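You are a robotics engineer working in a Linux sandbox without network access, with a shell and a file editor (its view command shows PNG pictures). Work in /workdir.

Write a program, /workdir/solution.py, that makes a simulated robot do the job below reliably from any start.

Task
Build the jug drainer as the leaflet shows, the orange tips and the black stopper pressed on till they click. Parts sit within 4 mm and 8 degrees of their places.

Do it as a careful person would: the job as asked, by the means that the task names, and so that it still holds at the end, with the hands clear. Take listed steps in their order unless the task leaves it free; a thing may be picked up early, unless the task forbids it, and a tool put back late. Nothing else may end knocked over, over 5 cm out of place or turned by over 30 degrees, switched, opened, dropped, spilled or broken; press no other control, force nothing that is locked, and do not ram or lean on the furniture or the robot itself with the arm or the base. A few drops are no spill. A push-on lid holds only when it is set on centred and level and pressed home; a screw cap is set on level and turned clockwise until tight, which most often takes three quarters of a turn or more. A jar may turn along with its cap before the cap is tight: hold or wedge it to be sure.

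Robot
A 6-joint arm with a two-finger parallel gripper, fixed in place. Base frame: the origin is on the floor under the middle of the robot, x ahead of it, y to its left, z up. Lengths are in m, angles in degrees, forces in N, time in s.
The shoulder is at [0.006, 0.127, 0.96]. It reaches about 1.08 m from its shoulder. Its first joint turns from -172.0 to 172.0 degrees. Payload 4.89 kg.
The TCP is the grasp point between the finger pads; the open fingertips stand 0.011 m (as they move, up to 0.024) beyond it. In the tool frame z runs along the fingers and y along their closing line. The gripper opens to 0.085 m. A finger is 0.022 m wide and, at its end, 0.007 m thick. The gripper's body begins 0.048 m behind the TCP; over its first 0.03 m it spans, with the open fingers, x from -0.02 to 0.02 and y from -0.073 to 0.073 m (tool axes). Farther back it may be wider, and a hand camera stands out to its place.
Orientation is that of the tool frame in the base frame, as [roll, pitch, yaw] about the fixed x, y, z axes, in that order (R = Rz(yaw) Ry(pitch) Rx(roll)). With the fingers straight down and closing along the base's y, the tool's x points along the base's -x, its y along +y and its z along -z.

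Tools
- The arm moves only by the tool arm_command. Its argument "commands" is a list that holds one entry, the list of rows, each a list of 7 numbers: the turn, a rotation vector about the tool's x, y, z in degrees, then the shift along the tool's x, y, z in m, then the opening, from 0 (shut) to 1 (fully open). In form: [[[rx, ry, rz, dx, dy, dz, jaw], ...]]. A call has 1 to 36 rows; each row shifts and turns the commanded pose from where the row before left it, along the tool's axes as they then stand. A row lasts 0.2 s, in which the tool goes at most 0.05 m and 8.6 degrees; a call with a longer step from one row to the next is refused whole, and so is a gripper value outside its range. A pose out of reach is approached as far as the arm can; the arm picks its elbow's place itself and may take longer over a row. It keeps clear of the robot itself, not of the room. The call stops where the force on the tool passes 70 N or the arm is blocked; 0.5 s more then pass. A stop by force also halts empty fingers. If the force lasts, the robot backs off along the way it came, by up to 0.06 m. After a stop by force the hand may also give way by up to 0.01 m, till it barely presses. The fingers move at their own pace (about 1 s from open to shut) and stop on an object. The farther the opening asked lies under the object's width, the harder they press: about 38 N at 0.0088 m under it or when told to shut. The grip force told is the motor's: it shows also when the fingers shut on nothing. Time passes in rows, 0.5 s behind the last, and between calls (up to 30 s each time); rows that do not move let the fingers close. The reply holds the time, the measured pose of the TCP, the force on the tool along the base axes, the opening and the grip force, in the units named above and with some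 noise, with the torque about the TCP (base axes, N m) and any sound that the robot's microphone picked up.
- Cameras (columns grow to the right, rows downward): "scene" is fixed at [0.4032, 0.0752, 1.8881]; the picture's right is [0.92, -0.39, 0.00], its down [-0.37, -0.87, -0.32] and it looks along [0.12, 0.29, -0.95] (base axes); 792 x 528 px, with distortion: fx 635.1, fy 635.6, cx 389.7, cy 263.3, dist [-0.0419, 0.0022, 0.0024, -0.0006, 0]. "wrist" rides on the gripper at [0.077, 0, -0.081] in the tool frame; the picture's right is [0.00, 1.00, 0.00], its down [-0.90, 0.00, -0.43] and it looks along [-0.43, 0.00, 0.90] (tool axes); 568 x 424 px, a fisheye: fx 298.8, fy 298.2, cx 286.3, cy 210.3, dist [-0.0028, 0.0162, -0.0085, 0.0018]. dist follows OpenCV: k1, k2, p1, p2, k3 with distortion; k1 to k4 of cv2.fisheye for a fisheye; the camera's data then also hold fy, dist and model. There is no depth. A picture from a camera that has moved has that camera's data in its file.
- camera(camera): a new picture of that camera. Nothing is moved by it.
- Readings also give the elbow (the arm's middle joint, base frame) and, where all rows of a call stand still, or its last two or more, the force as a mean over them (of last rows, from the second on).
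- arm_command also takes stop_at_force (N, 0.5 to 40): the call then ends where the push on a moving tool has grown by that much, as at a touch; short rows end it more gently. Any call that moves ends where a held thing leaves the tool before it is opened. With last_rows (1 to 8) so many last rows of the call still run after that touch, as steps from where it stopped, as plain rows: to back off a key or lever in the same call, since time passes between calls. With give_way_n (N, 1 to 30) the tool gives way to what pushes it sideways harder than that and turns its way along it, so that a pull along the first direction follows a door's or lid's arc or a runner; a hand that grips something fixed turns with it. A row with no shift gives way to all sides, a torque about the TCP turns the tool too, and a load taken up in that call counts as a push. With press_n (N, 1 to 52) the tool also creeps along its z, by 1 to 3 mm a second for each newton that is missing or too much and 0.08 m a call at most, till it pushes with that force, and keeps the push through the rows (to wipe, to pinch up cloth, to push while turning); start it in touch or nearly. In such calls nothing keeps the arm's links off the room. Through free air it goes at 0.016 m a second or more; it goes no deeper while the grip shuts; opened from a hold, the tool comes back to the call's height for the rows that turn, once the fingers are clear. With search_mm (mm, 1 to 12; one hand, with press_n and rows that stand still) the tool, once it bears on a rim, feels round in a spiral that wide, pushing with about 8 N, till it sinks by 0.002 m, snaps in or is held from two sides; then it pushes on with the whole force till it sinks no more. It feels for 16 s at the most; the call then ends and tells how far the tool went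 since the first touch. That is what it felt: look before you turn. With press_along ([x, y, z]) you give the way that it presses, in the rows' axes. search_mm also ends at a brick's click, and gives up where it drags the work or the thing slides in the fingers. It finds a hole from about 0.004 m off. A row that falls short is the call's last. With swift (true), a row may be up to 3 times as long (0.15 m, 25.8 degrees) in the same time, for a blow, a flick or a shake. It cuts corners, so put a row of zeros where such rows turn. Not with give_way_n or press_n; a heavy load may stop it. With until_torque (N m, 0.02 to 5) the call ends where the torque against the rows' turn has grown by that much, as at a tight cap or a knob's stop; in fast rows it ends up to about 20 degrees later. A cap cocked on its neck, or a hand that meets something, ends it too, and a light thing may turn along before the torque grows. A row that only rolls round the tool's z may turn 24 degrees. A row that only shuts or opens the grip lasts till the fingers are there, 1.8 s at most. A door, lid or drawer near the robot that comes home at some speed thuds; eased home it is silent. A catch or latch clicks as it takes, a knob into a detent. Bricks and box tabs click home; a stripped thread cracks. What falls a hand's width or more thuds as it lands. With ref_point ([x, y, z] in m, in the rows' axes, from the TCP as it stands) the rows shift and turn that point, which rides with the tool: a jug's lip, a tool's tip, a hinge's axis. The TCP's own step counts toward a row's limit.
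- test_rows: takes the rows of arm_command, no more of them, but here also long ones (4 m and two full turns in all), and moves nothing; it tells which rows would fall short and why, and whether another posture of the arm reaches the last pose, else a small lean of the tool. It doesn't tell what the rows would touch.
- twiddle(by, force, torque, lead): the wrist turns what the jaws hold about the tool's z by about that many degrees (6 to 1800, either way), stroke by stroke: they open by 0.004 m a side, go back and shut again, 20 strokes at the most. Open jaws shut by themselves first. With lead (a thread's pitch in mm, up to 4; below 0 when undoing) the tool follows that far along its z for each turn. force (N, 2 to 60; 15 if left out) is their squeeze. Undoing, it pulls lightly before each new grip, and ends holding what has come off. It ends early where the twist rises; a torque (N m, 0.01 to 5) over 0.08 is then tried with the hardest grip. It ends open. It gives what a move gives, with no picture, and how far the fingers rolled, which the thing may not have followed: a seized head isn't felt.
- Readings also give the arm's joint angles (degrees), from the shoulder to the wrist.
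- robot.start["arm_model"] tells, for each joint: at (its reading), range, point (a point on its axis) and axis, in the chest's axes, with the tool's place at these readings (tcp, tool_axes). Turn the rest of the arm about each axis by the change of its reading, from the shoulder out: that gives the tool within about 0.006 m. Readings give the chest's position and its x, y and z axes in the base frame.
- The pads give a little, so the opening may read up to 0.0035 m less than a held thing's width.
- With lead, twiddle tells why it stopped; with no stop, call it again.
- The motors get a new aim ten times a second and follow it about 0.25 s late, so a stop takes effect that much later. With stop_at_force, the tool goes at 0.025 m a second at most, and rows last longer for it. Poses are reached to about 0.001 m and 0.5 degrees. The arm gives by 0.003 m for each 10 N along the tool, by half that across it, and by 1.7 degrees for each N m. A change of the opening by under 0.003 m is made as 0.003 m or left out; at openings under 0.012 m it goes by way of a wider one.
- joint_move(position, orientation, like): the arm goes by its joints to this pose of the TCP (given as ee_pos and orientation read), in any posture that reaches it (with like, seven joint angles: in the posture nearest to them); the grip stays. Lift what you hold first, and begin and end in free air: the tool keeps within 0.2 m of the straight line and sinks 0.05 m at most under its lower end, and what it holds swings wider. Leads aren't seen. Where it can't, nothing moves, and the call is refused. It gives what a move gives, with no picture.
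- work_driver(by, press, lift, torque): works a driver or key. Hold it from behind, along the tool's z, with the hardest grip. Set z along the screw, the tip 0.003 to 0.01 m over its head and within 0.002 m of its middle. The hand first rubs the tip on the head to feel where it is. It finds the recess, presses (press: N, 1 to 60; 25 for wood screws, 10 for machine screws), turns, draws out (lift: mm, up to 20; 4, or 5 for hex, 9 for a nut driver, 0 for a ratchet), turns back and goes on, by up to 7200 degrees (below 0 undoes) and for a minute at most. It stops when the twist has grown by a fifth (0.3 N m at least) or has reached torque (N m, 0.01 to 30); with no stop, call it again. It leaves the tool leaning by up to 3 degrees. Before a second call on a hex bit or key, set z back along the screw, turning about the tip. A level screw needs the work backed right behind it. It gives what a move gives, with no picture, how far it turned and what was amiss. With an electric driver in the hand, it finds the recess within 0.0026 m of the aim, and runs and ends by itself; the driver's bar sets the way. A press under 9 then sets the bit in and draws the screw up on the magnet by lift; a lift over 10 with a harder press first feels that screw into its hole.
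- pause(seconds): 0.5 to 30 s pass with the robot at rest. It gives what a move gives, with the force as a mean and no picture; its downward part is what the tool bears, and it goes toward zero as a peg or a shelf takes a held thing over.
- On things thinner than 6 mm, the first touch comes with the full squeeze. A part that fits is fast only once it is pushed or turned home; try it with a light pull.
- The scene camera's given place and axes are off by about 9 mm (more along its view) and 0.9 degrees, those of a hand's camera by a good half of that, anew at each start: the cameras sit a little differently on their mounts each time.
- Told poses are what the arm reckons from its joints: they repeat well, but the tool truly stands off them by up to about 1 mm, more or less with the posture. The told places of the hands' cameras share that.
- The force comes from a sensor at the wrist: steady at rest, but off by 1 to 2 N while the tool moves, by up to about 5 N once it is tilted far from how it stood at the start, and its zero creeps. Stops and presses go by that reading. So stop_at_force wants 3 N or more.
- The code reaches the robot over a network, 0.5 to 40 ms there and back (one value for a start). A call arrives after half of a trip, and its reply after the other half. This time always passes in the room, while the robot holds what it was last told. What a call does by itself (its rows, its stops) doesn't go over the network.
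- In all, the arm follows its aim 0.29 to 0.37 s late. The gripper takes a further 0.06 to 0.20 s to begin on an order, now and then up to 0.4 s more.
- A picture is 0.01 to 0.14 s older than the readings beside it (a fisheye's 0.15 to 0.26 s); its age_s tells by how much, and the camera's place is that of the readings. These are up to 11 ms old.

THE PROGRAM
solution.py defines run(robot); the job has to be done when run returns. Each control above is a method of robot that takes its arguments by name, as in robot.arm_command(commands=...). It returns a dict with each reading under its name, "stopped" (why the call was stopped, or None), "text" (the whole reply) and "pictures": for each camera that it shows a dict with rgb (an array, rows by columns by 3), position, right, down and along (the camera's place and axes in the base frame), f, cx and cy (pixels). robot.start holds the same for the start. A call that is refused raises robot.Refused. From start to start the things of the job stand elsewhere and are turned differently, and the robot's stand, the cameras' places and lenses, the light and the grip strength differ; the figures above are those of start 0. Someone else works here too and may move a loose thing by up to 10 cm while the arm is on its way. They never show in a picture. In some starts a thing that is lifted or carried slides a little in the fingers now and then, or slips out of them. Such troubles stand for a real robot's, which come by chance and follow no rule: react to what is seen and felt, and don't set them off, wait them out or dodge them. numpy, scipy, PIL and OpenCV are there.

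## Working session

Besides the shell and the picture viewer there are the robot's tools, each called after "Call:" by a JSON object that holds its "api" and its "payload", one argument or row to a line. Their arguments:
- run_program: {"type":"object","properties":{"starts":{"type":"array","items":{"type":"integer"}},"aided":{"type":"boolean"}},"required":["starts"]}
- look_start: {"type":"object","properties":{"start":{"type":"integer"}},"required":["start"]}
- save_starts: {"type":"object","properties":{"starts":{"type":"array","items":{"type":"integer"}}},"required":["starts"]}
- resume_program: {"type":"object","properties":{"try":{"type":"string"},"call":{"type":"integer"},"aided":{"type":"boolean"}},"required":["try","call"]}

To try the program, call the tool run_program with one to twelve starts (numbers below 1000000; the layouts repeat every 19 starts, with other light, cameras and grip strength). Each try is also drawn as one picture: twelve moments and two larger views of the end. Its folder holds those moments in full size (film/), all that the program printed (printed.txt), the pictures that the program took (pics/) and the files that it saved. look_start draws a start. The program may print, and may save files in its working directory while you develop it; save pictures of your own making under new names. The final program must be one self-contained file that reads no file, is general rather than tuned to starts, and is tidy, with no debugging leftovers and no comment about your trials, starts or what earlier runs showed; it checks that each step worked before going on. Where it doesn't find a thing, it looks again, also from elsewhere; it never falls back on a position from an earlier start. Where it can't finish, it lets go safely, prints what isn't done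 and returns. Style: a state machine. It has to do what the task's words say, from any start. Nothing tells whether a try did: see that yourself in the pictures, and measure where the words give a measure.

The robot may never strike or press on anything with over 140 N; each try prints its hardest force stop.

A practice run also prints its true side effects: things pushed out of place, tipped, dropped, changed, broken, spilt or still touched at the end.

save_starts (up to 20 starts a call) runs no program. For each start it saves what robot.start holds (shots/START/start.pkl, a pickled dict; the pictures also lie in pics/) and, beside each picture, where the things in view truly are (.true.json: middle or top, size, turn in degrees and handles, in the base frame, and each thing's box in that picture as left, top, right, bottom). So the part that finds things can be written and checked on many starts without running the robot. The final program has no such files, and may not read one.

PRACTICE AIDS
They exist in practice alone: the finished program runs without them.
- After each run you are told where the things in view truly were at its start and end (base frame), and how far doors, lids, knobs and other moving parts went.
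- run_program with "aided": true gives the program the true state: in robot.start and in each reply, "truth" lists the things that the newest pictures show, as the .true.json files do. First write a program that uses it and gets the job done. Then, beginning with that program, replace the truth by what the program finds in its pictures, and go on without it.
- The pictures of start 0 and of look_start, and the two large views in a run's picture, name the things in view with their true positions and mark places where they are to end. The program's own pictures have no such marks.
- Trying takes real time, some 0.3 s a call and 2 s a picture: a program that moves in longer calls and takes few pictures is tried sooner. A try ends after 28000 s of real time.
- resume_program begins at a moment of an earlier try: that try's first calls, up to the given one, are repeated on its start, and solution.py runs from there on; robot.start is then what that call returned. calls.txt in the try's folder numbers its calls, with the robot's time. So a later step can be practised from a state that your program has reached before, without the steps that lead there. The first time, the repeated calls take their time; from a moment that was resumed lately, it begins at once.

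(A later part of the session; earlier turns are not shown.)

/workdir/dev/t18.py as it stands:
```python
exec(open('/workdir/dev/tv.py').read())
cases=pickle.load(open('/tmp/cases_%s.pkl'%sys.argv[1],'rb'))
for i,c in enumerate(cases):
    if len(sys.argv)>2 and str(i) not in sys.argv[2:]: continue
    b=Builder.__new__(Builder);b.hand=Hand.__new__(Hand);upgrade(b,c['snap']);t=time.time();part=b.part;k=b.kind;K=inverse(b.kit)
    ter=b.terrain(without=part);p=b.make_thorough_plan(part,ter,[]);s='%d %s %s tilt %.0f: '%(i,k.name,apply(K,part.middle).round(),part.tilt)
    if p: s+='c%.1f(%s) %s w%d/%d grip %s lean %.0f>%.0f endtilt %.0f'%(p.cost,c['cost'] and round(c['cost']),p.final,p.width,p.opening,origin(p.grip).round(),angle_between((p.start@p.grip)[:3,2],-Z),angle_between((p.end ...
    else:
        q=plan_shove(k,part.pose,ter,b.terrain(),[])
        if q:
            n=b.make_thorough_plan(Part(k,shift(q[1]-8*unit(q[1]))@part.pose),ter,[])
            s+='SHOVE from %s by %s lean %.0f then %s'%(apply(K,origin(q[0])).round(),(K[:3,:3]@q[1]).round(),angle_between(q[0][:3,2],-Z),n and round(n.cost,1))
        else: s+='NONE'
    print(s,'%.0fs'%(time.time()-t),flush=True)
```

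```bash
cd /workdir && export OMP_NUM_THREADS=1 OPENBLAS_NUM_THREADS=1 && (timeout 570 python dev/t18.py 017 > /tmp/v1.txt 2>&1 & timeout 570 python dev/t18.py 015 > /tmp/v2.txt 2>&1; wait); cat /tmp/v1.txt /tmp/v2.txt | sed 's/  */ /g' | cut -c1-200
```

```text
0 collar [-42. 44. 25.] tilt 0: c5.9(6) True w52/65 grip [ 2. 0. 24.] lean 8>8 endtilt 0 1s
1 orange tip [-207. -15. 11.] tilt 96: c10.3(9) False w24/31 grip [-22. 0. 16.] lean 28>38 endtilt 30 1s
2 hoop [-282. -87. 8.] tilt 91: c11.5(13) False w58/71 grip [-19. 0. 53.] lean 9>2 endtilt 88 2s
3 hoop [-279. -107. 14.] tilt 89: c5.9(6) True w58/71 grip [-18. 0. 71.] lean 44>45 endtilt 0 0s
4 hoop [-217. -110. 14.] tilt 89: c8.8(13) False w6/19 grip [-23. 26. 56.] lean 8>6 endtilt 88 3s
5 hoop [-206. -119. 14.] tilt 88: c9.0(8) False w6/19 grip [-23. 26. 53.] lean 3>2 endtilt 88 3s
6 hoop [599. -0. 5.] tilt 88: c8.7(10) False w12/25 grip [-21. 0. 85.] lean 2>2 endtilt 88 2s
7 stopper [141. -70. 32.] tilt 90: c7.6(7) False w24/37 grip [-23. 0. 16.] lean 15>45 endtilt 30 3s
8 post [-91. 71. 28.] tilt 89: c5.3(5) True w16/29 grip [-23. 0. 130.] lean 37>53 endtilt 0 0s
9 orange tip [-70. 49. 30.] tilt 98: NONE 1s
10 orange tip [-255. 104. 12.] tilt 90: c15.6(15) False w24/37 grip [-22. 0. 13.] lean 21>45 endtilt 30 1s
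11 stopper [311. -70. 19.] tilt 180: c11.7(13) False w24/37 grip [-17. 0. -7.] lean 45>45 endtilt 90 2s
12 stopper [649. -2. 12.] tilt 90: c5.5(6) False w24/37 grip [-17. 0. 17.] lean 22>38 endtilt 30 0s
13 orange tip [-176. 122. 12.] tilt 90: c13.3(12) False w24/37 grip [-22. 0. 1.] lean 21>15 endtilt 90 1s
0 post [-288. 151. 23.] tilt 105: c8.9(14) False w16/29 grip [-20. 0. 7.] lean 17>8 endtilt 90 7s
1 post [-149. 143. 8.] tilt 89: c10.8(10) True w16/29 grip [-17. 0. 129.] lean 44>45 endtilt 0 4s
2 post [-146. 122. 8.] tilt 90: c10.8(11) False w16/29 grip [-23. 0. 10.] lean 15>0 endtilt 90 3s
3 hoop [-206. -73. 29.] tilt 118: c11.3(None) False w6/19 grip [-21. 26. 69.] lean 44>13 endtilt 88 2s
4 hoop [-157. -55. 22.] tilt 98: NONE 2s
5 stopper [ 471. -129. 12.] tilt 90: c5.4(5) False w24/37 grip [-16. 0. 19.] lean 30>30 endtilt 30 0s
6 stopper [529. 17. 10.] tilt 180: c12.2(16) False w24/37 grip [-17. 0. -7.] lean 45>45 endtilt 90 1s
7 stopper [572. 1. 10.] tilt 90: c5.9(6) False w24/37 grip [-18. 0. 18.] lean 23>38 endtilt 30 0s
8 stopper [159. -53. 20.] tilt 89: NONE 1s
9 spoon holder [171. 102. 26.] tilt 90: c10.4(11) False w52/65 grip [-13. 0. 44.] lean 7>8 endtilt 90 3s
10 orange tip [ 86. 116. 10.] tilt 163: SHOVE from [119. 120. 28.] by [-48. 0. 0.] lean 20 then 15.6 2s
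11 orange tip [41. 77. 31.] tilt 180: c15.2(None) False w24/31 grip [ -5. 0. -13.] lean 15>15 endtilt 180 1s
12 orange tip [-157. 62. 37.] tilt 178: c12.4(14) False w24/37 grip [-17. 0. -6.] lean 53>38 endtilt 90 1s
13 orange tip [-150. 66. 57.] tilt 54: c6.2(6) False w24/37 grip [-19. 0. 12.] lean 21>45 endtilt 30 0s
14 orange tip [610. 10. 12.] tilt 90: c7.1(7) False w24/37 grip [-22. 0. 13.] lean 21>45 endtilt 30 1s
15 orange tip [761. -9. 12.] tilt 90: c5.9(6) False w24/37 grip [-15. 0. 19.] lean 38>23 endtilt 30 0s
16 hoop [-87. -35. 25.] tilt 86: c11.3(None) False w12/19 grip [-22. -14. 85.] lean 15>15 endtilt 88 2s
17 hoop [-105. -44. 36.] tilt 81: c13.1(None) False w12/25 grip [-20. -20. 85.] lean 42>45 endtilt 88 2s
18 hoop [-114. -52. 25.] tilt 86: NONE 2s
19 stopper [433. -89. 20.] tilt 174: c12.2(15) False w24/37 grip [ 2. 0. -8.] lean 4>7 endtilt 174 2s
20 spoon holder [121. -37. 46.] tilt 90: c5.7(6) False w52/65 grip [-7. 0. 63.] lean 45>33 endtilt 12 0s
21 spoon holder [ 70. -145. 28.] tilt 89: c5.5(5) False w52/65 grip [-2. 0. 58.] lean 52>26 endtilt 12 0s
22 post [-65. 34. 42.] tilt 103: c9.6(None) False w16/29 grip [-22. 0. 34.] lean 32>15 endtilt 90 6s
23 collar [50. 63. 25.] tilt 0: c7.3(None) True w52/65 grip [ 0. 0. 26.] lean 0>0 endtilt 0 2s
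24 hoop [173. -42. 28.] tilt 93: c6.9(7) True w58/71 grip [20. 0. 69.] lean 41>53 endtilt 0 2s
25 hoop [179. -65. 25.] tilt 87: c6.7(7) True w58/71 grip [20. 0. 69.] lean 35>53 endtilt 0 2s
26 hoop [-233. -100. 5.] tilt 90: c8.9(None) False w12/25 grip [-23. 3. 85.] lean 9>8 endtilt 88 2s
27 stopper [ 426. -102. 19.] tilt 180: c12.5(18) False w24/37 grip [ 5. 0. -9.] lean 15>15 endtilt 180 2s
28 stopper [600. 1. 12.] tilt 90: c7.6(8) False w24/37 grip [-22. 0. 16.] lean 21>45 endtilt 30 1s
29 spoon holder [57. 56. 46.] tilt 90: c18.4(None) False w52/59 grip [-20. 0. 76.] lean 45>33 endtilt 12 2s
30 collar [76. 38. 25.] tilt 0: c8.0(None) True w52/65 grip [ 3. 0. 27.] lean 7>8 endtilt 0 3s
31 hoop [232. -63. 14.] tilt 92: c7.0(6) True w58/71 grip [-20. 0. 69.] lean 39>53 endtilt 0 2s
32 stopper [341. -39. 20.] tilt 89: c10.9(12) False w24/37 grip [-23. 0. 4.] lean 16>15 endtilt 90 2s
33 stopper [599. 1. 11.] tilt 90: c5.8(6) False w24/37 grip [-17. 0. 20.] lean 30>30 endtilt 30 0s
34 drain disc [186. -55. 15.] tilt 129: c13.9(None) False w48/61 grip [-14. 0. -12.] lean 13>6 endtilt 129 1s
35 hoop [-75. -54. 41.] tilt 111: c9.7(14) False w6/19 grip [-23. 26. 18.] lean 15>10 endtilt 88 2s
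36 hoop [-68. -5. 25.] tilt 89: c15.0(None) False w12/19 grip [-24. 18. 85.] lean 22>23 endtilt 88 1s
37 post [-191. -12. 8.] tilt 90: SHOVE from [-191. 80. 26.] by [ -0. -88. 0.] lean 0 then 4.5 4s
38 collar [-262. 6. 43.] tilt 80: c11.1(12) False w52/65 grip [-3. 0. 6.] lean 5>15 endtilt 90 9s
39 stopper [260. -66. 18.] tilt 180: c12.6(None) False w24/37 grip [ -5. 0. -10.] lean 15>15 endtilt 180 1s
40 spoon holder [266. 37. 35.] tilt 90: c7.9(None) False w52/65 grip [ 0. -14. 29.] lean 30>60 endtilt 0 5s
41 spoon holder [569. 0. 25.] tilt 90: c5.6(6) False w52/65 grip [ 0. 2. 58.] lean 45>45 endtilt 0 0s
42 divider [267. 100. 7.] tilt 84: c5.9(6) True w45/58 grip [20. 0. 92.] lean 41>45 endtilt 0 0s
43 divider [255. 91. 8.] tilt 83: c5.2(5) True w45/58 grip [19. 0. 91.] lean 39>45 endtilt 0 0s
44 divider [406. 90. 8.] tilt 90: SHOVE from [334. 90. 31.] by [128. -0. 0.] lean 0 then 6.7 3s
```

```bash
cd /workdir && ls && ls dev src runs | head -200 && wc -l src/* && cat dev/mk.sh
```

```text
__pycache__
dev
pics
runs
shots
solution.py
src
src_014
src_015
src_017
start0
view
dev:
aided.py
b.py
basegeo.py
basegeo2.py
cal0.npy
colours.pkl
e1.py
e2.py
e3.py
ed.py
edge.py
geo.py
h_drop.py
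h_survey.py
lib.py
mk.sh
mont.py
p.py
s.py
show.py
slides.py
t.py
t1.py
t10.py
t11.py
t12.py
t13.py
t14.py
t15.py
t16.py
t17.py
t18.py
t19.py
t2.py
t20.py
t21.py
t22.py
t3.py
t4.py
t5.py
t6.py
t7.py
t8.py
t9.py
tv.py
v.py
y_dev.py

runs:
002_start1
003_start0
004_start0
005_start0
006_start0
007_start6
008_start1
008_start18
008_start2
008_start9
009_start10
009_start11
009_start12
009_start13
009_start14
009_start15
009_start19
009_start3
009_start4
009_start5
009_start7
009_start8
010_start0
010_start3
011_start3
012_start3
012_start5
012_start6
012_start9
013_start3
013_start5
013_start6
013_start9
014_start1
014_start11
014_start2
014_start4
014_start7
014_start8
015_start20
015_start21
015_start22
015_start23
015_start24
015_start25
015_start26
015_start27
016_start28
016_start29
016_start30
016_start31
016_start32
016_start33
016_start34
016_start35
016_start36
016_start37
016_start38
016_start39
017_start40
017_start41
017_start42
017_start43
017_start44
017_start45
017_start46
018_start0
019_start45

src:
a_head.py
b_parts.py
c_vision.py
d_plan.py
e_hand.py
f_job.py
   98 src/a_head.py
  250 src/b_parts.py
  368 src/c_vision.py
  238 src/d_plan.py
  120 src/e_hand.py
  536 src/f_job.py
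 1610 total
#!/bin/bash
cd /workdir; cat src/[a-x]_*.py > solution.py
[ "$1" = final ] && exit
cat dev/y_dev.py >> solution.py
[ -n "$1" ] && cat "$1" >> solution.py
python -c "import solution"
```

```bash
cd /workdir && cat src/a_head.py src/b_parts.py
```

```text
"""Builds the jug drainer, step by step as its leaflet shows.

Lengths are in mm and angles in degrees. A pose is a 4 x 4 matrix, in the robot's base frame
unless it is said otherwise; most functions also take whole stacks of poses.
"""
from dataclasses import dataclass, replace
from functools import cached_property
from itertools import product

import cv2
import numpy as np
from scipy.spatial.transform import Rotation

X, Y, Z = np.eye(3)


# ---------------------------------------------------------------- poses

def unit(v):
    return v / (np.linalg.norm(v, axis=-1, keepdims=True) + 1e-12)


def shift(offset):
    offset = np.asarray(offset, float)
    pose = np.tile(np.eye(4), offset.shape[:-1] + (1, 1))
    pose[..., :3, 3] = offset
    return pose


def turn(axis, angle=1.0):
    """The turn about an axis through the origin; without an angle, by a rotation vector."""
    vector = np.asarray(axis, float) * np.asarray(angle, float)[..., None]
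    pose = shift(np.zeros(vector.shape))
    matrices = Rotation.from_rotvec(vector.reshape(-1, 3), degrees=True).as_matrix()
    pose[..., :3, :3] = matrices.reshape(vector.shape + (3,))
    return pose


def frame(origin, axes):
    """The pose with this origin whose axes are the columns of a nearly orthogonal matrix."""
    pose = shift(origin)
    pose[:3, :3] = Rotation.from_matrix(axes).as_matrix()
    return pose


def nudge(steps):
    """Poses from six numbers each: a shift and a rotation vector."""
    return shift(steps[..., :3]) @ turn(steps[..., 3:])


def inverse(pose):
    return np.linalg.inv(pose)


def origin(pose):
    return pose[..., :3, 3]


def apply(pose, points):
    moved = np.atleast_2d(points) @ np.swapaxes(pose[..., :3, :3], -1, -2) + origin(pose)[..., None, :]
    return moved if np.ndim(points) > 1 else moved[..., 0, :]


def distance(a, b):
    return np.linalg.norm(np.subtract(a, b), axis=-1)


def angle_between(a, b):
    return np.degrees(np.arccos(np.clip(np.sum(unit(a) * unit(b), -1), -1, 1)))


def rotation_vector(start, end):
    """The turn from one pose to another, about the axes of the first."""
    return Rotation.from_matrix(start[:3, :3].T @ end[:3, :3]).as_rotvec(degrees=True)


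def bearing(v):
    return np.degrees(np.arctan2(v[..., 1], v[..., 0]))


def wrap(angle):
    return (angle + 180) % 360 - 180


def grid(*axes):
    """All combinations of the given values, one in each row."""
    return np.stack(np.meshgrid(*axes, indexing="ij"), -1).reshape(-1, len(axes)).astype(float)


def best(pairs):
    """Of (score, thing) pairs, the one with the highest score."""
    return max(pairs, key=lambda pair: pair[0], default=(-np.inf, None))


def ramp(value, zero, one):
    return np.clip((value - zero) / (one - zero), 0, 1)


# ---------------------------------------------------------------- the kit

BOARD, WOOD, ORANGE, WHITE, BLACK, GREEN, RIM, STEEL, HOLED = range(9)


def ring(radius, z, x=0.0, y=0.0, count=24):
    angles = np.arange(count) * 2 * np.pi / count
    return np.c_[x + radius * np.cos(angles), y + radius * np.sin(angles), np.full(count, z)]


def lathe(*profile):
    """The corners of a round body, from (radius, height) pairs."""
    return np.vstack([ring(radius, z) for radius, z in profile])


def rod(start, end, radius):
    axis = unit(np.subtract(end, start))
    rim = ring(radius, 0, count=12) @ np.array([X, np.cross(axis, X), axis])
    return np.vstack([rim + start, rim + end])


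def slab(half_x, half_y, heights, bevel=0.0, x=0.0, y=0.0):
    """The corners of a box with bevelled upright edges; with one height, of a flat polygon."""
    corners = [grid([-a, a], [-b, b], heights) for a, b in ((half_x - bevel, half_y), (half_x, half_y - bevel))]
    return np.vstack(corners) + (x, y, 0)


@dataclass
class Piece:
    """A convex piece of a part, or a flat mark on it that shows from one side only."""
    corners: np.ndarray
    material: int
    facing: np.ndarray = None
    hollow: bool = False

    def material_from(self, eye):
        """The holes in a piece show only from above; otherwise it is bare steel."""
        return STEEL if self.material == HOLED and unit(eye)[2] < 0.7 else self.material


@dataclass
class Hold:
    """A way to grip a part: the pads close along an axis on a line of contact."""
    axis: np.ndarray
    width: float
    line: tuple
    aims: tuple
    slant: float = 0
    cost: float = 0


@dataclass
class Telltale:
    """Spots on one face that tell a pose from its twin of the same outline: the light ones
    outshine the dark ones by more than the margin only in the true pose."""
    twin: np.ndarray
    facing: np.ndarray
    light: np.ndarray
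    dark: np.ndarray
    margin: float


@dataclass(eq=False)
class Kind:
    """A kind of part. Its origin is the middle of its foot, and its z points up when it is built in."""
    name: str
    pieces: list
    seats: list = ()
    holds: list = ()
    makeshifts: list = ()
    rests: list = ()
    topples_upright: tuple = ()
    spins: int = 24
    reversible: bool = False
    entry: float = 0
    let_go: float = 0
    clicks: bool = False
    checked_above: float = -np.inf
    hidden_below: float = -np.inf
    jig: tuple = None
    telltales: list = ()
    least_score: float = 0.45

    @cached_property
    def corners(self):
        return np.vstack([piece.corners for piece in self.pieces])

    @cached_property
    def middle(self):
        return (self.corners.min(0) + self.corners.max(0)) / 2

    @cached_property
    def radius(self):
        return distance(self.corners, self.middle).max()

    @property
    def round(self):
        return self.spins > 2

    @property
    def leanings(self):
        """The tilts at which it may come to rest on or against something."""
        step = 15 if self.radius > 30 else 30
        return sorted({*self.rests, *range(0, 91 if self.reversible else 181, step)})

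    @cached_property
    def flip(self):
        return shift(self.middle) @ turn(Y, 180) @ shift(-self.middle)

    @cached_property
    def crown(self):
        """The upper part of it, by which it is checked once it is built in."""
        return replace(self, hidden_below=self.checked_above)

    @cached_property
    def inverted(self):
        solid = [piece for piece in self.pieces if piece.facing is None]
        return replace(self, pieces=[replace(piece, corners=apply(self.flip, piece.corners)) for piece in solid])

    @cached_property
    def surface(self):
        return self.templates[::29, :, :3].reshape(-1, 3)

    def outline(self, eye, count):
        """Points along the edges that show from the eye, their outward normals and their materials."""
        ahead = unit(self.middle - eye)
        across = unit(np.cross(ahead, X if abs(ahead[0]) < 0.8 else Y))
        plane = np.c_[across, np.cross(ahead, across)]
        loops = []
        for number, piece in enumerate(self.pieces):
            rays = piece.corners - eye
            if piece.facing is None or unit(rays.mean(0)) @ piece.facing < -0.3:
                flat = rays @ plane / np.maximum(rays @ ahead, 1)[:, None]
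                hull = cv2.convexHull(1000 * flat.astype(np.float32), returnPoints=False).ravel()
                starts, ends = rays[hull], rays[np.roll(hull, -1)]
                normals = unit(np.cross(ends, starts))
                loops.append((number, starts, ends, normals, distance(flat[hull], flat[np.roll(hull, -1)])))
        spacing = sum(loop[-1].sum() for loop in loops) / count
        found = []
        for number, starts, ends, normals, lengths in loops:
            piece = self.pieces[number]
            along = np.interp(np.arange(spacing / 2, lengths.sum(), spacing),
                              np.r_[0, lengths.cumsum()], np.arange(len(lengths) + 1))
            edge = np.minimum(along.astype(int), len(lengths) - 1)
            rays = starts[edge] + (along - edge)[:, None] * (ends - starts)[edge]
            shown = rays[:, 2] + eye[2] > self.hidden_below
            for other, _, _, walls, _ in loops:
                if other != number and piece.facing is None and self.pieces[other].facing is None:
                    shown &= (rays @ walls.T).max(1) > 0.5
            outward = normals[edge] * (-1 if piece.hollow else 1)
            found.append(np.c_[rays + eye, outward, np.full(len(rays), piece.material_from(eye))][shown])
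        found = np.vstack(found)
        return found[:, :3], found[:, 3:6], found[:, 6].astype(int)

    @cached_property
    def templates(self):
        """Outlines with equally many points, from every 15 degrees of latitude and longitude.
        Short edges get more than their share of the points, so that the ends of a long part count."""
        table = []
        for down, around in np.radians(grid(np.arange(7.5, 180, 15), np.arange(-172.5, 180, 15))):
            eye = 300 * np.array([np.sin(down) * np.cos(around), np.sin(down) * np.sin(around), np.cos(down)])
            points, normals, materials = self.outline(self.middle + eye * max(1, self.radius / 100), 240)
            shares = np.cumsum((np.maximum(normals @ normals.T, 0) ** 8).sum(1) ** -0.5)
            chosen = np.searchsorted(shares, (np.arange(40) + 0.5) / 40 * shares[-1])
            table.append(np.c_[points, normals, materials][chosen])
        return np.array(table, np.float32)


def upright_line(low, high):
    return (0, 0, low), (0, 0, high)


def radial_line(inner, outer, z):
    return (inner, 0, z), (outer, 0, z)


def socket_marks(x, y, z, inner, outer):
    return [Piece(ring(outer, z, x, y), RIM, Z), Piece(ring(inner, z, x, y), RIM, Z, hollow=True)]


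BOARD_HEIGHT = 9
FLOOR = 20
POST_SOCKETS = [(118, 45), (0, 45), (-118, 45)]
HOOP_SOCKETS = [(-155, -54), (-118, -54), (-81, -54)]
WELL, FRAME, PEG = (-12, -54), (76, -54), (148, -54)

TRAY = Kind("base", [Piece(slab(180, 100, [0, 24], 3), GREEN)], spins=2)
BASE = Kind("base", [
    *[mark for x, y in POST_SOCKETS for mark in socket_marks(x, y, 43.2, 8.1, 13.8)],
    *[mark for x, y in HOOP_SOCKETS for leg in (-26, 26) for mark in socket_marks(x, y + leg, 34.6, 3.2, 7.3)],
    *socket_marks(*WELL, 26.7, 24.5, 28.7),
    Piece(slab(30.7, 30.7, [33.2], 2, *FRAME), RIM, Z),
    Piece(slab(26.4, 26.4, [33.2], 1, *FRAME), RIM, Z, hollow=True),
    Piece(lathe((4.1, FLOOR), (4.1, 30)) + (*PEG, 0), GREEN)], spins=1)

POST = Kind(
    "post", [Piece(lathe((8, 0), (8, 140)), WOOD), Piece(lathe((5, 140), (5, 150)), WOOD)],
    seats=[(x, y, FLOOR) for x, y in POST_SOCKETS], entry=24, checked_above=90, jig=(14, 14, 25), least_score=0.52,
    holds=[Hold(Y, 16, upright_line(0, 140), (0.8, 0.65), slant=25)],
    makeshifts=[Hold(Y, 16, upright_line(0, 140), (0.5, 0.35, 0.2, 0.07, 0.93))], rests=(0, 77, 90, 103))
COLLAR = Kind(
    "collar", [Piece(lathe((26, 0), (26, 10)), WHITE),
               Piece(ring(9.5, 10), WHITE, Z, hollow=True), Piece(ring(9.5, 0), WHITE, -Z, hollow=True)],
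    seats=[(x, y, 44) for x, y in POST_SOCKETS], entry=126, let_go=68, reversible=True, least_score=0.55,
    holds=[Hold(Y, 52, upright_line(0, 10), (0.5,))],
    makeshifts=[Hold(Z, 10, radial_line(10, 26, 5), (0.5,))], rests=(0, 90))
TIP = Kind(
    "orange tip", [Piece(lathe((12, 0), (12, 14), (11.1, 17.1), (8.5, 19.7), (4.6, 21.4), (0.5, 22)), ORANGE)],
    seats=[(x, y, FLOOR + 140) for x, y in POST_SOCKETS], entry=10, clicks=True,
    holds=[Hold(Y, 24, upright_line(0, 14), (0.5,))], rests=(0, 90, 180), topples_upright=(15, 30))
HOOP = Kind(
    "hoop", [Piece(rod((0, -16, 85), (0, 16, 85), 6), WHITE),
             *[Piece(rod((0, side * y0, z0), (0, side * y1, z1), 3), STEEL) for side in (-1, 1)
               for y0, z0, y1, z1 in ((26, 0, 26, 76), (26, 76, 23.4, 82.4), (23.4, 82.4, 16, 85))]],
    seats=[(x, y, FLOOR) for x, y in HOOP_SOCKETS], entry=15, checked_above=18, spins=2, jig=(7, 33, 15), least_score=0.6,
    holds=[Hold(Y, 58, upright_line(0, 71), (1, 0.88, 0.75)),
           Hold(X, 12, ((0, -16, 85), (0, 16, 85)), (0.5,), cost=1)],
    makeshifts=[Hold(Z, 12, ((0, -16, 85), (0, 16, 85)), (0.5, 0.25, 0.75)),
                Hold(Y, 6, ((0, 26, 0), (0, 26, 71)), (0.75, 0.9, 0.6, 0.45, 0.3, 0.15))], rests=(0, 88))
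STOPPER = Kind(
    "stopper", [Piece(lathe((12, 0), (12, 17), (10, 19)), BLACK)],
    seats=[(*PEG, FLOOR)], entry=10, clicks=True, least_score=0.65,
    telltales=[Telltale(shift(19 * Z) @ turn(Y, 180), -Z, ring(7.5, 0), ring(2, 0), 0.08)],
    holds=[Hold(Y, 24, upright_line(0, 17), (0.6,))], makeshifts=[Hold(Z, 19, radial_line(-9, 9, 9.5), (0.5,))],
    rests=(0, 90, 180), topples_upright=(15, 30))
DISC = Kind(
    "drain disc", [Piece(lathe((24, 0), (24, 4)), HOLED), Piece(lathe((5.5, 4), (5.5, 26)), STEEL),
                   Piece(ring(5.5, 26), STEEL, Z)],
    seats=[(*WELL, FLOOR)], entry=8,
    holds=[Hold(Y, 11, upright_line(5, 26), (0.6,)), Hold(Y, 48, upright_line(0, 4), (0.5,), cost=1)],
    makeshifts=[Hold(Z, 4, radial_line(10, 24, 2), (0.6,))], rests=(0, 132), topples_upright=(15, 30))
HOLDER = Kind(
    "spoon holder", [Piece(slab(26, 26, [0, 70], 2), WHITE), Piece(slab(26, 26, [70], 2), WHITE, Z),
                     Piece(slab(23.4, 23.4, [70], 1), WHITE, Z, hollow=True)],
    seats=[(*FRAME, FLOOR)], entry=13.5, checked_above=15, spins=2, least_score=0.5,
    telltales=[Telltale(shift(70 * Z) @ turn(Y, 180), Z, slab(24.7, 24.7, [70], 15), slab(17, 17, [70], 9), 0.15),
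               Telltale(turn(Z, 90), Z, grid([-3.6, 3.6], [-21.5, -20.5, 20.5, 21.5], [68.5]),
                        grid([-7, 0, 7], [-21.5, -20.5, 20.5, 21.5], [68.5]), 0.1)],
    holds=[Hold(axis, 52, upright_line(0, 70), (0.8, 0.65)) for axis in (X, Y)],
    makeshifts=[Hold(axis, 52, upright_line(0, 70), (0.5, 0.3, 0.12, 0.9)) for axis in (X, Y)],
    rests=(0, 90, 180), topples_upright=(12,))
DIVIDER = Kind(
    "divider", [Piece(slab(2, 22.5, [0, 90]), ORANGE)],
    seats=[(*FRAME, FLOOR + 4)], entry=66, checked_above=70, spins=2, reversible=True, jig=(8, 28, 12), least_score=0.38,
    holds=[Hold(Y, 45, upright_line(0, 90), (0.9, 0.8)), Hold(X, 4, upright_line(0, 90), (0.9,), cost=1)],
    makeshifts=[Hold(Y, 45, upright_line(0, 90), (0.5, 0.65))], rests=(0, 90))

LEAFLET_ORDER = [POST, COLLAR, TIP, HOOP, STOPPER, DISC, HOLDER, DIVIDER]
```

```bash
cd /workdir && cat src/c_vision.py
```

```text
# ---------------------------------------------------------------- pictures

def fingertip(gap):
    """How far the fingertips stand beyond the TCP at this opening."""
    return 24.3 - 57.15 + np.sqrt(57.15 ** 2 - (gap / 2 - 5.8) ** 2)


def told_pose(shot):
    return frame(1000 * np.array(shot["position"]), np.c_[shot["right"], shot["down"], shot["along"]])


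class Picture:
    """A picture redrawn as a pinhole camera would see it, with the hand's own fingers masked out."""
    FISHEYE = np.array([[300.0, 0, 420], [0, 300, 265], [0, 0, 1]])

    def __init__(self, shot, mount, white=None, tool=None, gap=None):
        lens = np.array([[shot["f"], 0, shot["cx"]], [0, shot["fy"], shot["cy"]], [0, 0, 1]])
        raw = np.asarray(shot["rgb"], np.float32)
        dist = np.array(shot["dist"], float)
        if shot["model"] == "fisheye":
            self.lens = self.FISHEYE
            maps = cv2.fisheye.initUndistortRectifyMap(lens, dist, np.eye(3), self.lens, (840, 480), cv2.CV_32FC1)
        else:
            self.lens = lens
            maps = cv2.initUndistortRectifyMap(lens, dist, None, lens, raw.shape[1::-1], cv2.CV_32FC1)
        self.told = told_pose(shot)
        self.camera = self.told @ mount
        self.valid = cv2.remap(np.ones(raw.shape[:2], np.uint8), *maps, cv2.INTER_NEAREST)
        self.valid = cv2.erode(self.valid, np.ones((9, 9)), borderValue=0)
        if tool is not None:
            self.mask_hand(tool, gap)
        rgb = cv2.remap(cv2.GaussianBlur(raw, (0, 0), 0.6), *maps, cv2.INTER_LINEAR)
        pixels = rgb[self.valid > 0][::7]
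        self.white = np.percentile(pixels, 93, axis=0) if white is None else white
        brightest = np.percentile((pixels / self.white).max(1), 93)
        self.rgb = (rgb / (self.white * brightest)).astype(np.float32)

    def mask_hand(self, tool, gap):
        half, tip = gap / 2, fingertip(gap)
        pad = grid([-12.5, 12.5], [half - 1, half + 10], [tip + 1.5, tip - 45])
        link = np.vstack([grid([-16, 16], [half + 3, half + 22], [tip - 30]), grid([-21, 21], [4, 75], [-50])])
        for corners in (pad, pad * (1, -1, 1), link, link * (1, -1, 1), grid([-21, 21], [-75, 75], [-45, -60])):
            cv2.fillConvexPoly(self.valid, self.hull(apply(tool, corners)), 0)

    def discount(self, corners, material):
        """Keeps the pixels that a known piece accounts for from counting toward anything else."""
        covered = cv2.fillConvexPoly(np.zeros_like(self.valid), self.hull(corners), 1)
        index = np.flatnonzero(cv2.dilate(covered, np.ones((5, 5))))
        self.materials[:, index] = self.materials[:, index] * (1 - self.suits(material, index))

    def hull(self, corners):
        return cv2.convexHull(np.clip(self.project(corners), -3000, 3000).astype(np.int32))

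    def pixels(self, local):
        (fx, _, cx), (_, fy, cy), _ = self.lens.tolist()
        depth = np.maximum(local[..., 2], 1)
        return np.stack([fx * local[..., 0] / depth + cx, fy * local[..., 1] / depth + cy], -1)

    def project(self, points):
        return self.pixels(apply(inverse(self.camera), points))

    def index(self, pixels):
        """Where these pixels lie in the flattened picture; its border is never valid."""
        height, width = self.valid.shape
        return (np.clip(pixels[..., 1] + 0.5, 0, height - 1).astype(np.int32) * width
                + np.clip(pixels[..., 0] + 0.5, 0, width - 1).astype(np.int32))

    @cached_property
    def logs(self):
        return np.log(self.rgb + np.float32(0.08))

    def dots(self):
        """For each pixel: how dark the darkest small round dot near it is."""
        light = self.logs.mean(2)
        layers = []
        for radius in (3, 5, 7):
            circle = cv2.circle(np.zeros((2 * radius + 1,) * 2, np.uint8), (radius, radius), radius, 1)
            depth = cv2.erode(light, circle) - cv2.GaussianBlur(light, (0, 0), radius / 5)
            layers.append(cv2.dilate(depth, cv2.getStructuringElement(cv2.MORPH_ELLIPSE, (4 * radius + 1,) * 2)))
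        return np.max(layers, 0)

    @cached_property
    def materials(self):
        """For each material and pixel: how well the colour suits it, from 0 to 255."""
        red, green, blue = cv2.split(cv2.GaussianBlur(self.logs, (0, 0), 0.7))
        redness, yellowness, light = red - green, green - blue, self.rgb.max(2)
        grey = ramp(abs(redness - 0.02), 0.2, 0.12) * ramp(abs(yellowness - 0.04), 0.3, 0.2)
        tan = ramp(redness, 0.42, 0.34) * ramp(yellowness, 0.17, 0.27)
        maps = {
            BOARD: tan * ramp(redness, 0.03, 0.1),
            WOOD: tan * ramp(redness, -0.14, -0.05),
            ORANGE: ramp(redness, 0.3, 0.42),
            WHITE: grey * ramp(light, 0.25, 0.4),
            BLACK: grey * ramp(light, 0.5, 0.35),
            GREEN: ramp(redness, -0.08, -0.16),
            RIM: ramp(redness, -0.02, -0.1),
            STEEL: np.ones_like(light),
            HOLED: ramp(abs(redness), 0.22, 0.14) * ramp(self.dots() * (1 + 2 * ramp(light, 0.9, 1.1)), 0.04, 0.16)}
        return np.array([(255 * maps[material]).astype(np.uint8).ravel() for material in range(len(maps))])

    def suits(self, material, index):
        return self.materials[material, index] / np.float32(255)


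# ---------------------------------------------------------------- finding and fitting

def match(kind, poses, pictures, reach, every=1, shown=0.6):
    """For each pose, from 0 to 1: has the outline the part's colour inside and another one outside?
    It scores less where a smaller share of the outline than shown is in sight."""
    if len(poses) > 4000:
        return np.concatenate([match(kind, chunk, pictures, reach, every, shown)
                               for chunk in np.array_split(poses, len(poses) // 4000 + 1)])
    total, seen = np.zeros((2, len(poses)))
    for picture in pictures:
        local = (inverse(picture.camera) @ poses).astype(np.float32)
        axes = np.swapaxes(local[:, :3, :3], 1, 2)
        eye = -np.einsum("nij,nj->ni", axes, origin(local)) - kind.middle
        cell = np.minimum(angle_between(eye, Z) // 15, 11) * 24 + (bearing(eye) + 180) // 15 % 24
        outline = kind.templates[cell.astype(int), ::every]
        points = outline[..., :3] @ axes + origin(local)[:, None]
        normals = outline[..., 3:6] @ axes * np.float32(reach)
        inner, outer = (picture.index(picture.pixels(points + side * normals)) for side in (-1, 1))
        valid = picture.valid.take(inner) & picture.valid.take(outer)
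        logs = picture.logs.reshape(-1, 3)
        contrast = np.abs(logs.take(inner, 0) - logs.take(outer, 0)) @ np.ones(3, np.float32)
        suits = picture.suits(outline[..., 6].astype(np.int32), inner)
        total += (valid * suits * contrast ** 2 / (contrast ** 2 + 0.09)).mean(1)
        seen += valid.mean(1)
    return total / np.maximum(seen, shown * min(len(pictures), 2))


def climb(kind, poses, pictures, spread, reaches, pivots=None, tries=80):
    """Improves each pose by ever smaller random steps about its pivot; gives the poses and their scores."""
    random = np.random.default_rng(0)
    spread = np.array(spread, float)
    scores = np.zeros(len(poses))
    for reach in reaches:
        steps = random.normal(size=(len(poses), tries, 6)) * spread * random.uniform(0.2, 1, (len(poses), tries, 1))
        steps[:, 0] = 0
        about = (shift(apply(poses, kind.middle)) if pivots is None else pivots)[:, None]
        trials = about @ nudge(steps) @ inverse(about) @ poses[:, None]
        scores = match(kind, trials.reshape(-1, 4, 4), pictures, reach).reshape(len(poses), tries)
        poses, scores = trials[np.arange(len(poses)), scores.argmax(1)], scores.max(1)
        spread *= 0.85
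    return poses, scores


def attitudes(kind, tilt, step):
    """The ways a part can lie at this tilt with its middle over the origin, a step apart at its rim."""
    tilted = turn(Y, tilt) @ shift(-kind.middle)
    corners = apply(tilted, kind.corners)
    span = 360 / kind.spins if tilt % 180 == 0 else 360
    count = 1 if span < 90 else int(np.radians(span) * distance(corners[:, :2], 0).max() / (1.6 * step)) + 1
    return shift(-Z * corners[:, 2].min()) @ turn(Z, np.arange(count) * span / count) @ tilted


def peaks(kind, poses, scores, apart, most):
    """The numbers of the best poses that lie apart from one another."""
    ends = apply(poses, kind.middle + np.array([[0, 0, -0.5], [0, 0, 0.5]]) * kind.middle[2])
    order, chosen = np.argsort(-scores), []
    while len(order) and len(chosen) < most:
        chosen.append(order[0])
        order = order[distance(ends[order], ends[order[0]]).max(1) > apart]
    return chosen


def search(kind, pictures, spots, tilts, step=3.0):
    """Looks for parts that rest on any of the spots. Gives (score, pose) pairs."""
    turned = np.concatenate([attitudes(kind, tilt, step) for tilt in tilts])
    views = np.array([unit(apply(inverse(picture.camera), spots + Z * kind.middle[2]))[:, 2] for picture in pictures])
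    found = []
    for number, picture in enumerate(pictures):
        mine = spots[views.argmax(0) == number]
        if len(mine) == 0:
            continue
        near = [pictures[other] for other in np.argsort(-views[:, views.argmax(0) == number].mean(1))[:3]]
        placed = shift(mine[::2] if len(mine) * len(turned) > 300000 else mine)
        scores = np.array([match(kind, placed @ attitude, [picture], step, every=3).astype(np.float32)
                           for attitude in turned])
        top = np.argpartition(scores, -min(6000, scores.size), axis=None)[-6000:]
        poses = placed[top % len(placed)] @ turned[top // len(placed)]
        poses = poses[peaks(kind, poses, match(kind, poses, near, step), 3 * step, 16)]
        sway = np.degrees(1.2 * step / kind.radius)
        poses, scores = climb(kind, poses, near, [step, step, 1.5 * step, sway, sway, sway],
                              step * np.array([1, 1, 1, 0.8, 0.8, 0.7, 0.7, 0.7]))
        found += zip(scores, poses)
    return found


def measure_edges(kind, pose, picture, reach):
    """Looks across the outline for the true edges. Gives the outline's points and the planes through
    the camera that hold those edges, both in the camera's frame, and a weight for each."""
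    local = inverse(picture.camera) @ pose
    points, normals, materials = kind.outline(origin(inverse(local)), int(np.clip(4 * kind.radius, 100, 600)))
    points, across = apply(local, points), unit((normals @ local[:3, :3].T)[:, :2])
    pixels = picture.pixels(points)
    offsets = np.arange(-reach - 2, reach + 2.1, 0.5)
    lines = pixels[:, None] + offsets[:, None] * across[:, None]
    profile = sum(cv2.remap(picture.rgb, (lines + step * across[:, None, ::-1] * (-1, 1)).astype(np.float32),
                            None, cv2.INTER_LINEAR) for step in (-1, 0, 1))
    drop = (profile[:, :-2] - profile[:, 2:]) / (profile.mean((1, 2), keepdims=True) + 0.2)
    material = materials[:, None]
    strength = np.select([material == RIM, material == BLACK], [drop.mean(2), -drop.mean(2)],
                         np.sqrt((drop ** 2).mean(2)))
    suits = picture.suits(material, picture.index(lines[:, :-4] - across[:, None]))
    before, peak, after = strength[:, :-2], strength[:, 1:-1], strength[:, 2:]
    merit = np.where((peak > before) & (peak >= after), peak, 0) * (0.3 + 0.7 * suits)
    merit *= np.exp(-0.5 * (offsets[2:-2] / reach) ** 2)
    edge = np.arange(len(points)), merit.argmax(1)
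    bend = np.minimum(before[edge] - 2 * peak[edge] + after[edge], -1e-9)
    offset = offsets[2:-2][edge[1]] + np.clip(0.25 * (before[edge] - after[edge]) / bend, -0.5, 0.5)
    edges = pixels + offset[:, None] * across
    planes = np.c_[across, -(across * edges).sum(1)] @ picture.lens / np.maximum(points[:, 2:], 1)
    usable = picture.valid.take(picture.index(pixels)) & picture.valid.take(picture.index(edges))
    return points, planes, usable * (merit[edge] > 0.015) * np.minimum(merit[edge] / 0.06, 1)


def fit(kind, pose, pictures, doubt, reaches=(4, 3, 2, 2), pivot=None, calibrate=False):
    """Fits a pose to the edges in the pictures. doubt is how far it may be off: three shifts and three
    turns about the pivot's axes. With calibrate, the camera's mount in the pictures is fitted too."""
    pivot = shift(apply(pose, kind.middle)) if pivot is None else pivot
    stiffness = 1 / np.r_[doubt, [5, 5, 5, 1, 1, 1] if calibrate else [1e-4] * 6] ** 2
    change = np.zeros(12)
    for reach in reaches:
        slopes, misses, weights = [], [], []
        for picture in pictures:
            points, planes, weight = measure_edges(kind, pose, picture, reach)
            about = inverse(picture.camera) @ pivot
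            pull, arm = planes @ about[:3, :3], apply(inverse(about), points)
            slopes.append(np.c_[pull, np.radians(np.cross(arm, pull)), -planes, -np.radians(np.cross(points, planes))])
            misses.append((points * planes).sum(1))
            weights.append(weight)
        slopes, misses, weights = np.vstack(slopes), np.concatenate(misses), np.concatenate(weights)
        step = np.zeros(12)
        for _ in range(8):
            weighted = slopes.T * weights / (1 + ((misses + slopes @ step) / max(0.4, reach / 5)) ** 2)
            step = -np.linalg.solve(weighted @ slopes + np.diag(stiffness), weighted @ misses + stiffness * change)
        change += step
        pose = pivot @ nudge(step[:6]) @ inverse(pivot) @ pose
        if calibrate:
            for picture in pictures:
                picture.camera = picture.camera @ nudge(step[6:])
    return pose


def level(pose):
    """The same pose with its z straight up."""
    return shift(origin(pose)) @ turn(Z, bearing(pose[:3, 0]))


def agreement(kind, pose, pictures):
    """The share of the outline that lies on an edge in the pictures, to within about half a pixel."""
    shares = []
    for picture in pictures:
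        points, planes, weight = measure_edges(kind, pose, picture, 2)
        seen = picture.valid.take(picture.index(picture.pixels(points))) > 0
        shares.append((weight / (1 + ((points * planes).sum(1) / 0.7) ** 2))[seen])
    shares = np.concatenate(shares)
    return shares.sum() / max(len(shares), 30)


def likeness(kind, pose, pictures):
    return agreement(kind, pose, pictures) + match(kind, pose[None], pictures, 1.2)[0]


def telltale_evidence(sign, pose, pictures):
    """Above zero if the telltale shows where this pose puts it, below if it is missing there."""
    evidence = 0
    for picture in pictures:
        squareness = unit(origin(inverse(pose) @ picture.camera)) @ sign.facing
        light, dark = (picture.index(picture.project(apply(pose, spots))) for spots in (sign.light, sign.dark))
        if picture.valid.take(light).all():
            logs = picture.logs.mean(2)
            evidence += ramp(squareness, 0.25, 0.7) * (logs.take(light).mean() - logs.take(dark).mean() - sign.margin)
    return evidence


def is_upside_down(kind, pose, pictures):
    """Does a part in its seat look more like one that is in the wrong way up?"""
    if kind.telltales:
        return distance(follow_telltales(replace(kind, telltales=kind.telltales[:1]), pose, pictures)[:3, 2], Z) > 1
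    right, wrong = (likeness(shape.crown, fit(shape.crown, pose, pictures, np.ones(6)), pictures)
                    for shape in (kind, kind.inverted))
    return wrong > right + 0.05


def follow_telltales(kind, pose, pictures):
    for sign in kind.telltales:
        pose = max(pose, pose @ sign.twin, key=lambda pose: telltale_evidence(sign, pose, pictures))
    return pose


def lay_to_rest(kind, pose, terrain):
    """The nearest pose in which the part rests flat on the ground."""
    tilt = min(kind.rests, key=lambda rest: abs(rest - angle_between(pose[:3, 2], Z)))
    heading = bearing(pose[:3, 2]) if tilt % 180 else bearing(pose[:3, 1]) - 90
    middle = apply(pose, kind.middle)
    return shift(middle - terrain.above(terrain.ground, middle) * Z) @ turn(Z, heading) @ attitudes(kind, tilt, np.inf)[0]


def refine(kind, guesses, pictures, terrain, untouched):
    """Fits each guess at a part's pose, also upside down and at rest, to close pictures, and gives the
    likeliest. A part at rest is likelier than a leaning one, and an untouched one most likely upright."""
    sway = np.degrees(2 / kind.radius)
    lean = sway if kind.jig else 0.01
    guesses = np.array(guesses if kind.reversible else [*guesses, *(guess @ kind.flip for guess in guesses)])
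    climbed, _ = climb(kind, guesses, pictures, [1.5, 1.5, 2.5, sway, sway, sway], [2, 2, 1.5, 1.5, 1.2, 1], tries=200)
    rated = []
    for guess in climbed:
        free = fit(kind, guess, pictures, [2, 2, 2, sway, sway, sway])
        if kind.reversible and free[2, 2] < 0:
            free = free @ kind.flip
        resting, _ = climb(kind, lay_to_rest(kind, free, terrain)[None], pictures, [2, 2, 0, 0, 0, sway], [2, 1.5, 1.2])
        resting = fit(kind, resting[0], pictures, [2, 2, 0.05, lean, lean, sway], (3, 2, 2))
        for pose, bonus in ((free, 0), (resting, 0.12)):
            sunk = -terrain.above(terrain.ground, apply(pose, kind.corners)).min()
            bonus += 0.12 * (untouched and pose[2, 2] > 0.9) - 0.05 * max(sunk - 2, 0)
            rated.append((likeness(kind, pose, pictures) + bonus, pose))
    return follow_telltales(kind, best(rated)[1], pictures)


def fit_base_and_mount(guess, pictures, reaches):
    """Fits the camera's mount together with the base, whichever way round that stands.
    Gives how well they agree with the pictures, and the two poses."""
    for picture in pictures:
        picture.camera = picture.told
    tray = fit(TRAY, guess, pictures, [9, 9, 5, 0.01, 0.01, 3], reaches, calibrate=True)
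    ways, scores = climb(BASE, tray @ turn(Z, [0, 180]), pictures, [2, 2, 3, 0, 0, 0.3], [2, 2, 2, 1.5, 1.5])
    base = fit(BASE, ways[scores.argmax()], pictures, [5, 5, 5, 0.01, 0.01, 1], (8, 6, 4, 3, 2, 2, 2), calibrate=True)
    return agreement(BASE, base, pictures), (base, inverse(pictures[0].told) @ pictures[0].camera)


def settle_base(base, pictures):
    return level(fit(BASE, base, pictures, [1, 1, 0.01, 0.01, 0.01, 0.1]))


def follow_base(base, pictures):
    """Where the base stands now, if it may have been pushed."""
    guesses = []
    for kind, step, count in ((BASE, 2, 10), (TRAY, 6, 25)):
        shifts = step * np.arange(-count, count + 1)
        poses = base @ nudge(grid(shifts, shifts, [0], [0], [0], np.arange(-6, 7) * step / 2))
        guesses += [poses[number] for number in peaks(BASE, poses, match(kind, poses, pictures, step), 3 * step, 3)]
    guesses, _ = climb(BASE, np.array(guesses), pictures, [3, 3, 0, 0, 0, 1], [2.5, 2.5, 2, 2, 1.5, 1.5], tries=200)
    return max((settle_base(pose, pictures) for pose in (base, *guesses)), key=lambda pose: likeness(BASE, pose, pictures))


def find_boards(kit, pictures):
    """The top corners of the wooden boards that the parts are laid out on."""
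    xs, ys = np.arange(-750, 750, 3), np.arange(-220, 190, 3)
    points = apply(kit, grid(xs, ys, [BOARD_HEIGHT]))
    wood, seen = np.zeros((2, len(points)))
    for picture in pictures:
        index = picture.index(picture.project(points))
        weight = picture.valid.take(index) * ramp(unit(apply(inverse(picture.camera), points))[:, 2], 0.7, 0.9)
        wood += weight * picture.suits(BOARD, index)
        seen += weight
    mask = (wood > 0.5 * seen + 0.05).astype(np.uint8).reshape(len(xs), len(ys))
    mask = cv2.morphologyEx(mask, cv2.MORPH_OPEN, np.ones((3, 3)))
    boards = []
    for contour in cv2.findContours(mask, cv2.RETR_EXTERNAL, cv2.CHAIN_APPROX_SIMPLE)[0]:
        filled = cv2.morphologyEx(cv2.fillPoly(np.zeros_like(mask), [contour], 1), cv2.MORPH_OPEN, np.ones((7, 7)))
        if filled.sum() > 1500:
            cells = cv2.boxPoints(cv2.minAreaRect(np.argwhere(filled).astype(np.float32)))
            boards.append(apply(kit, np.c_[3 * cells + (xs[0], ys[0]), np.full(4, BOARD_HEIGHT)]))
    return boards
```

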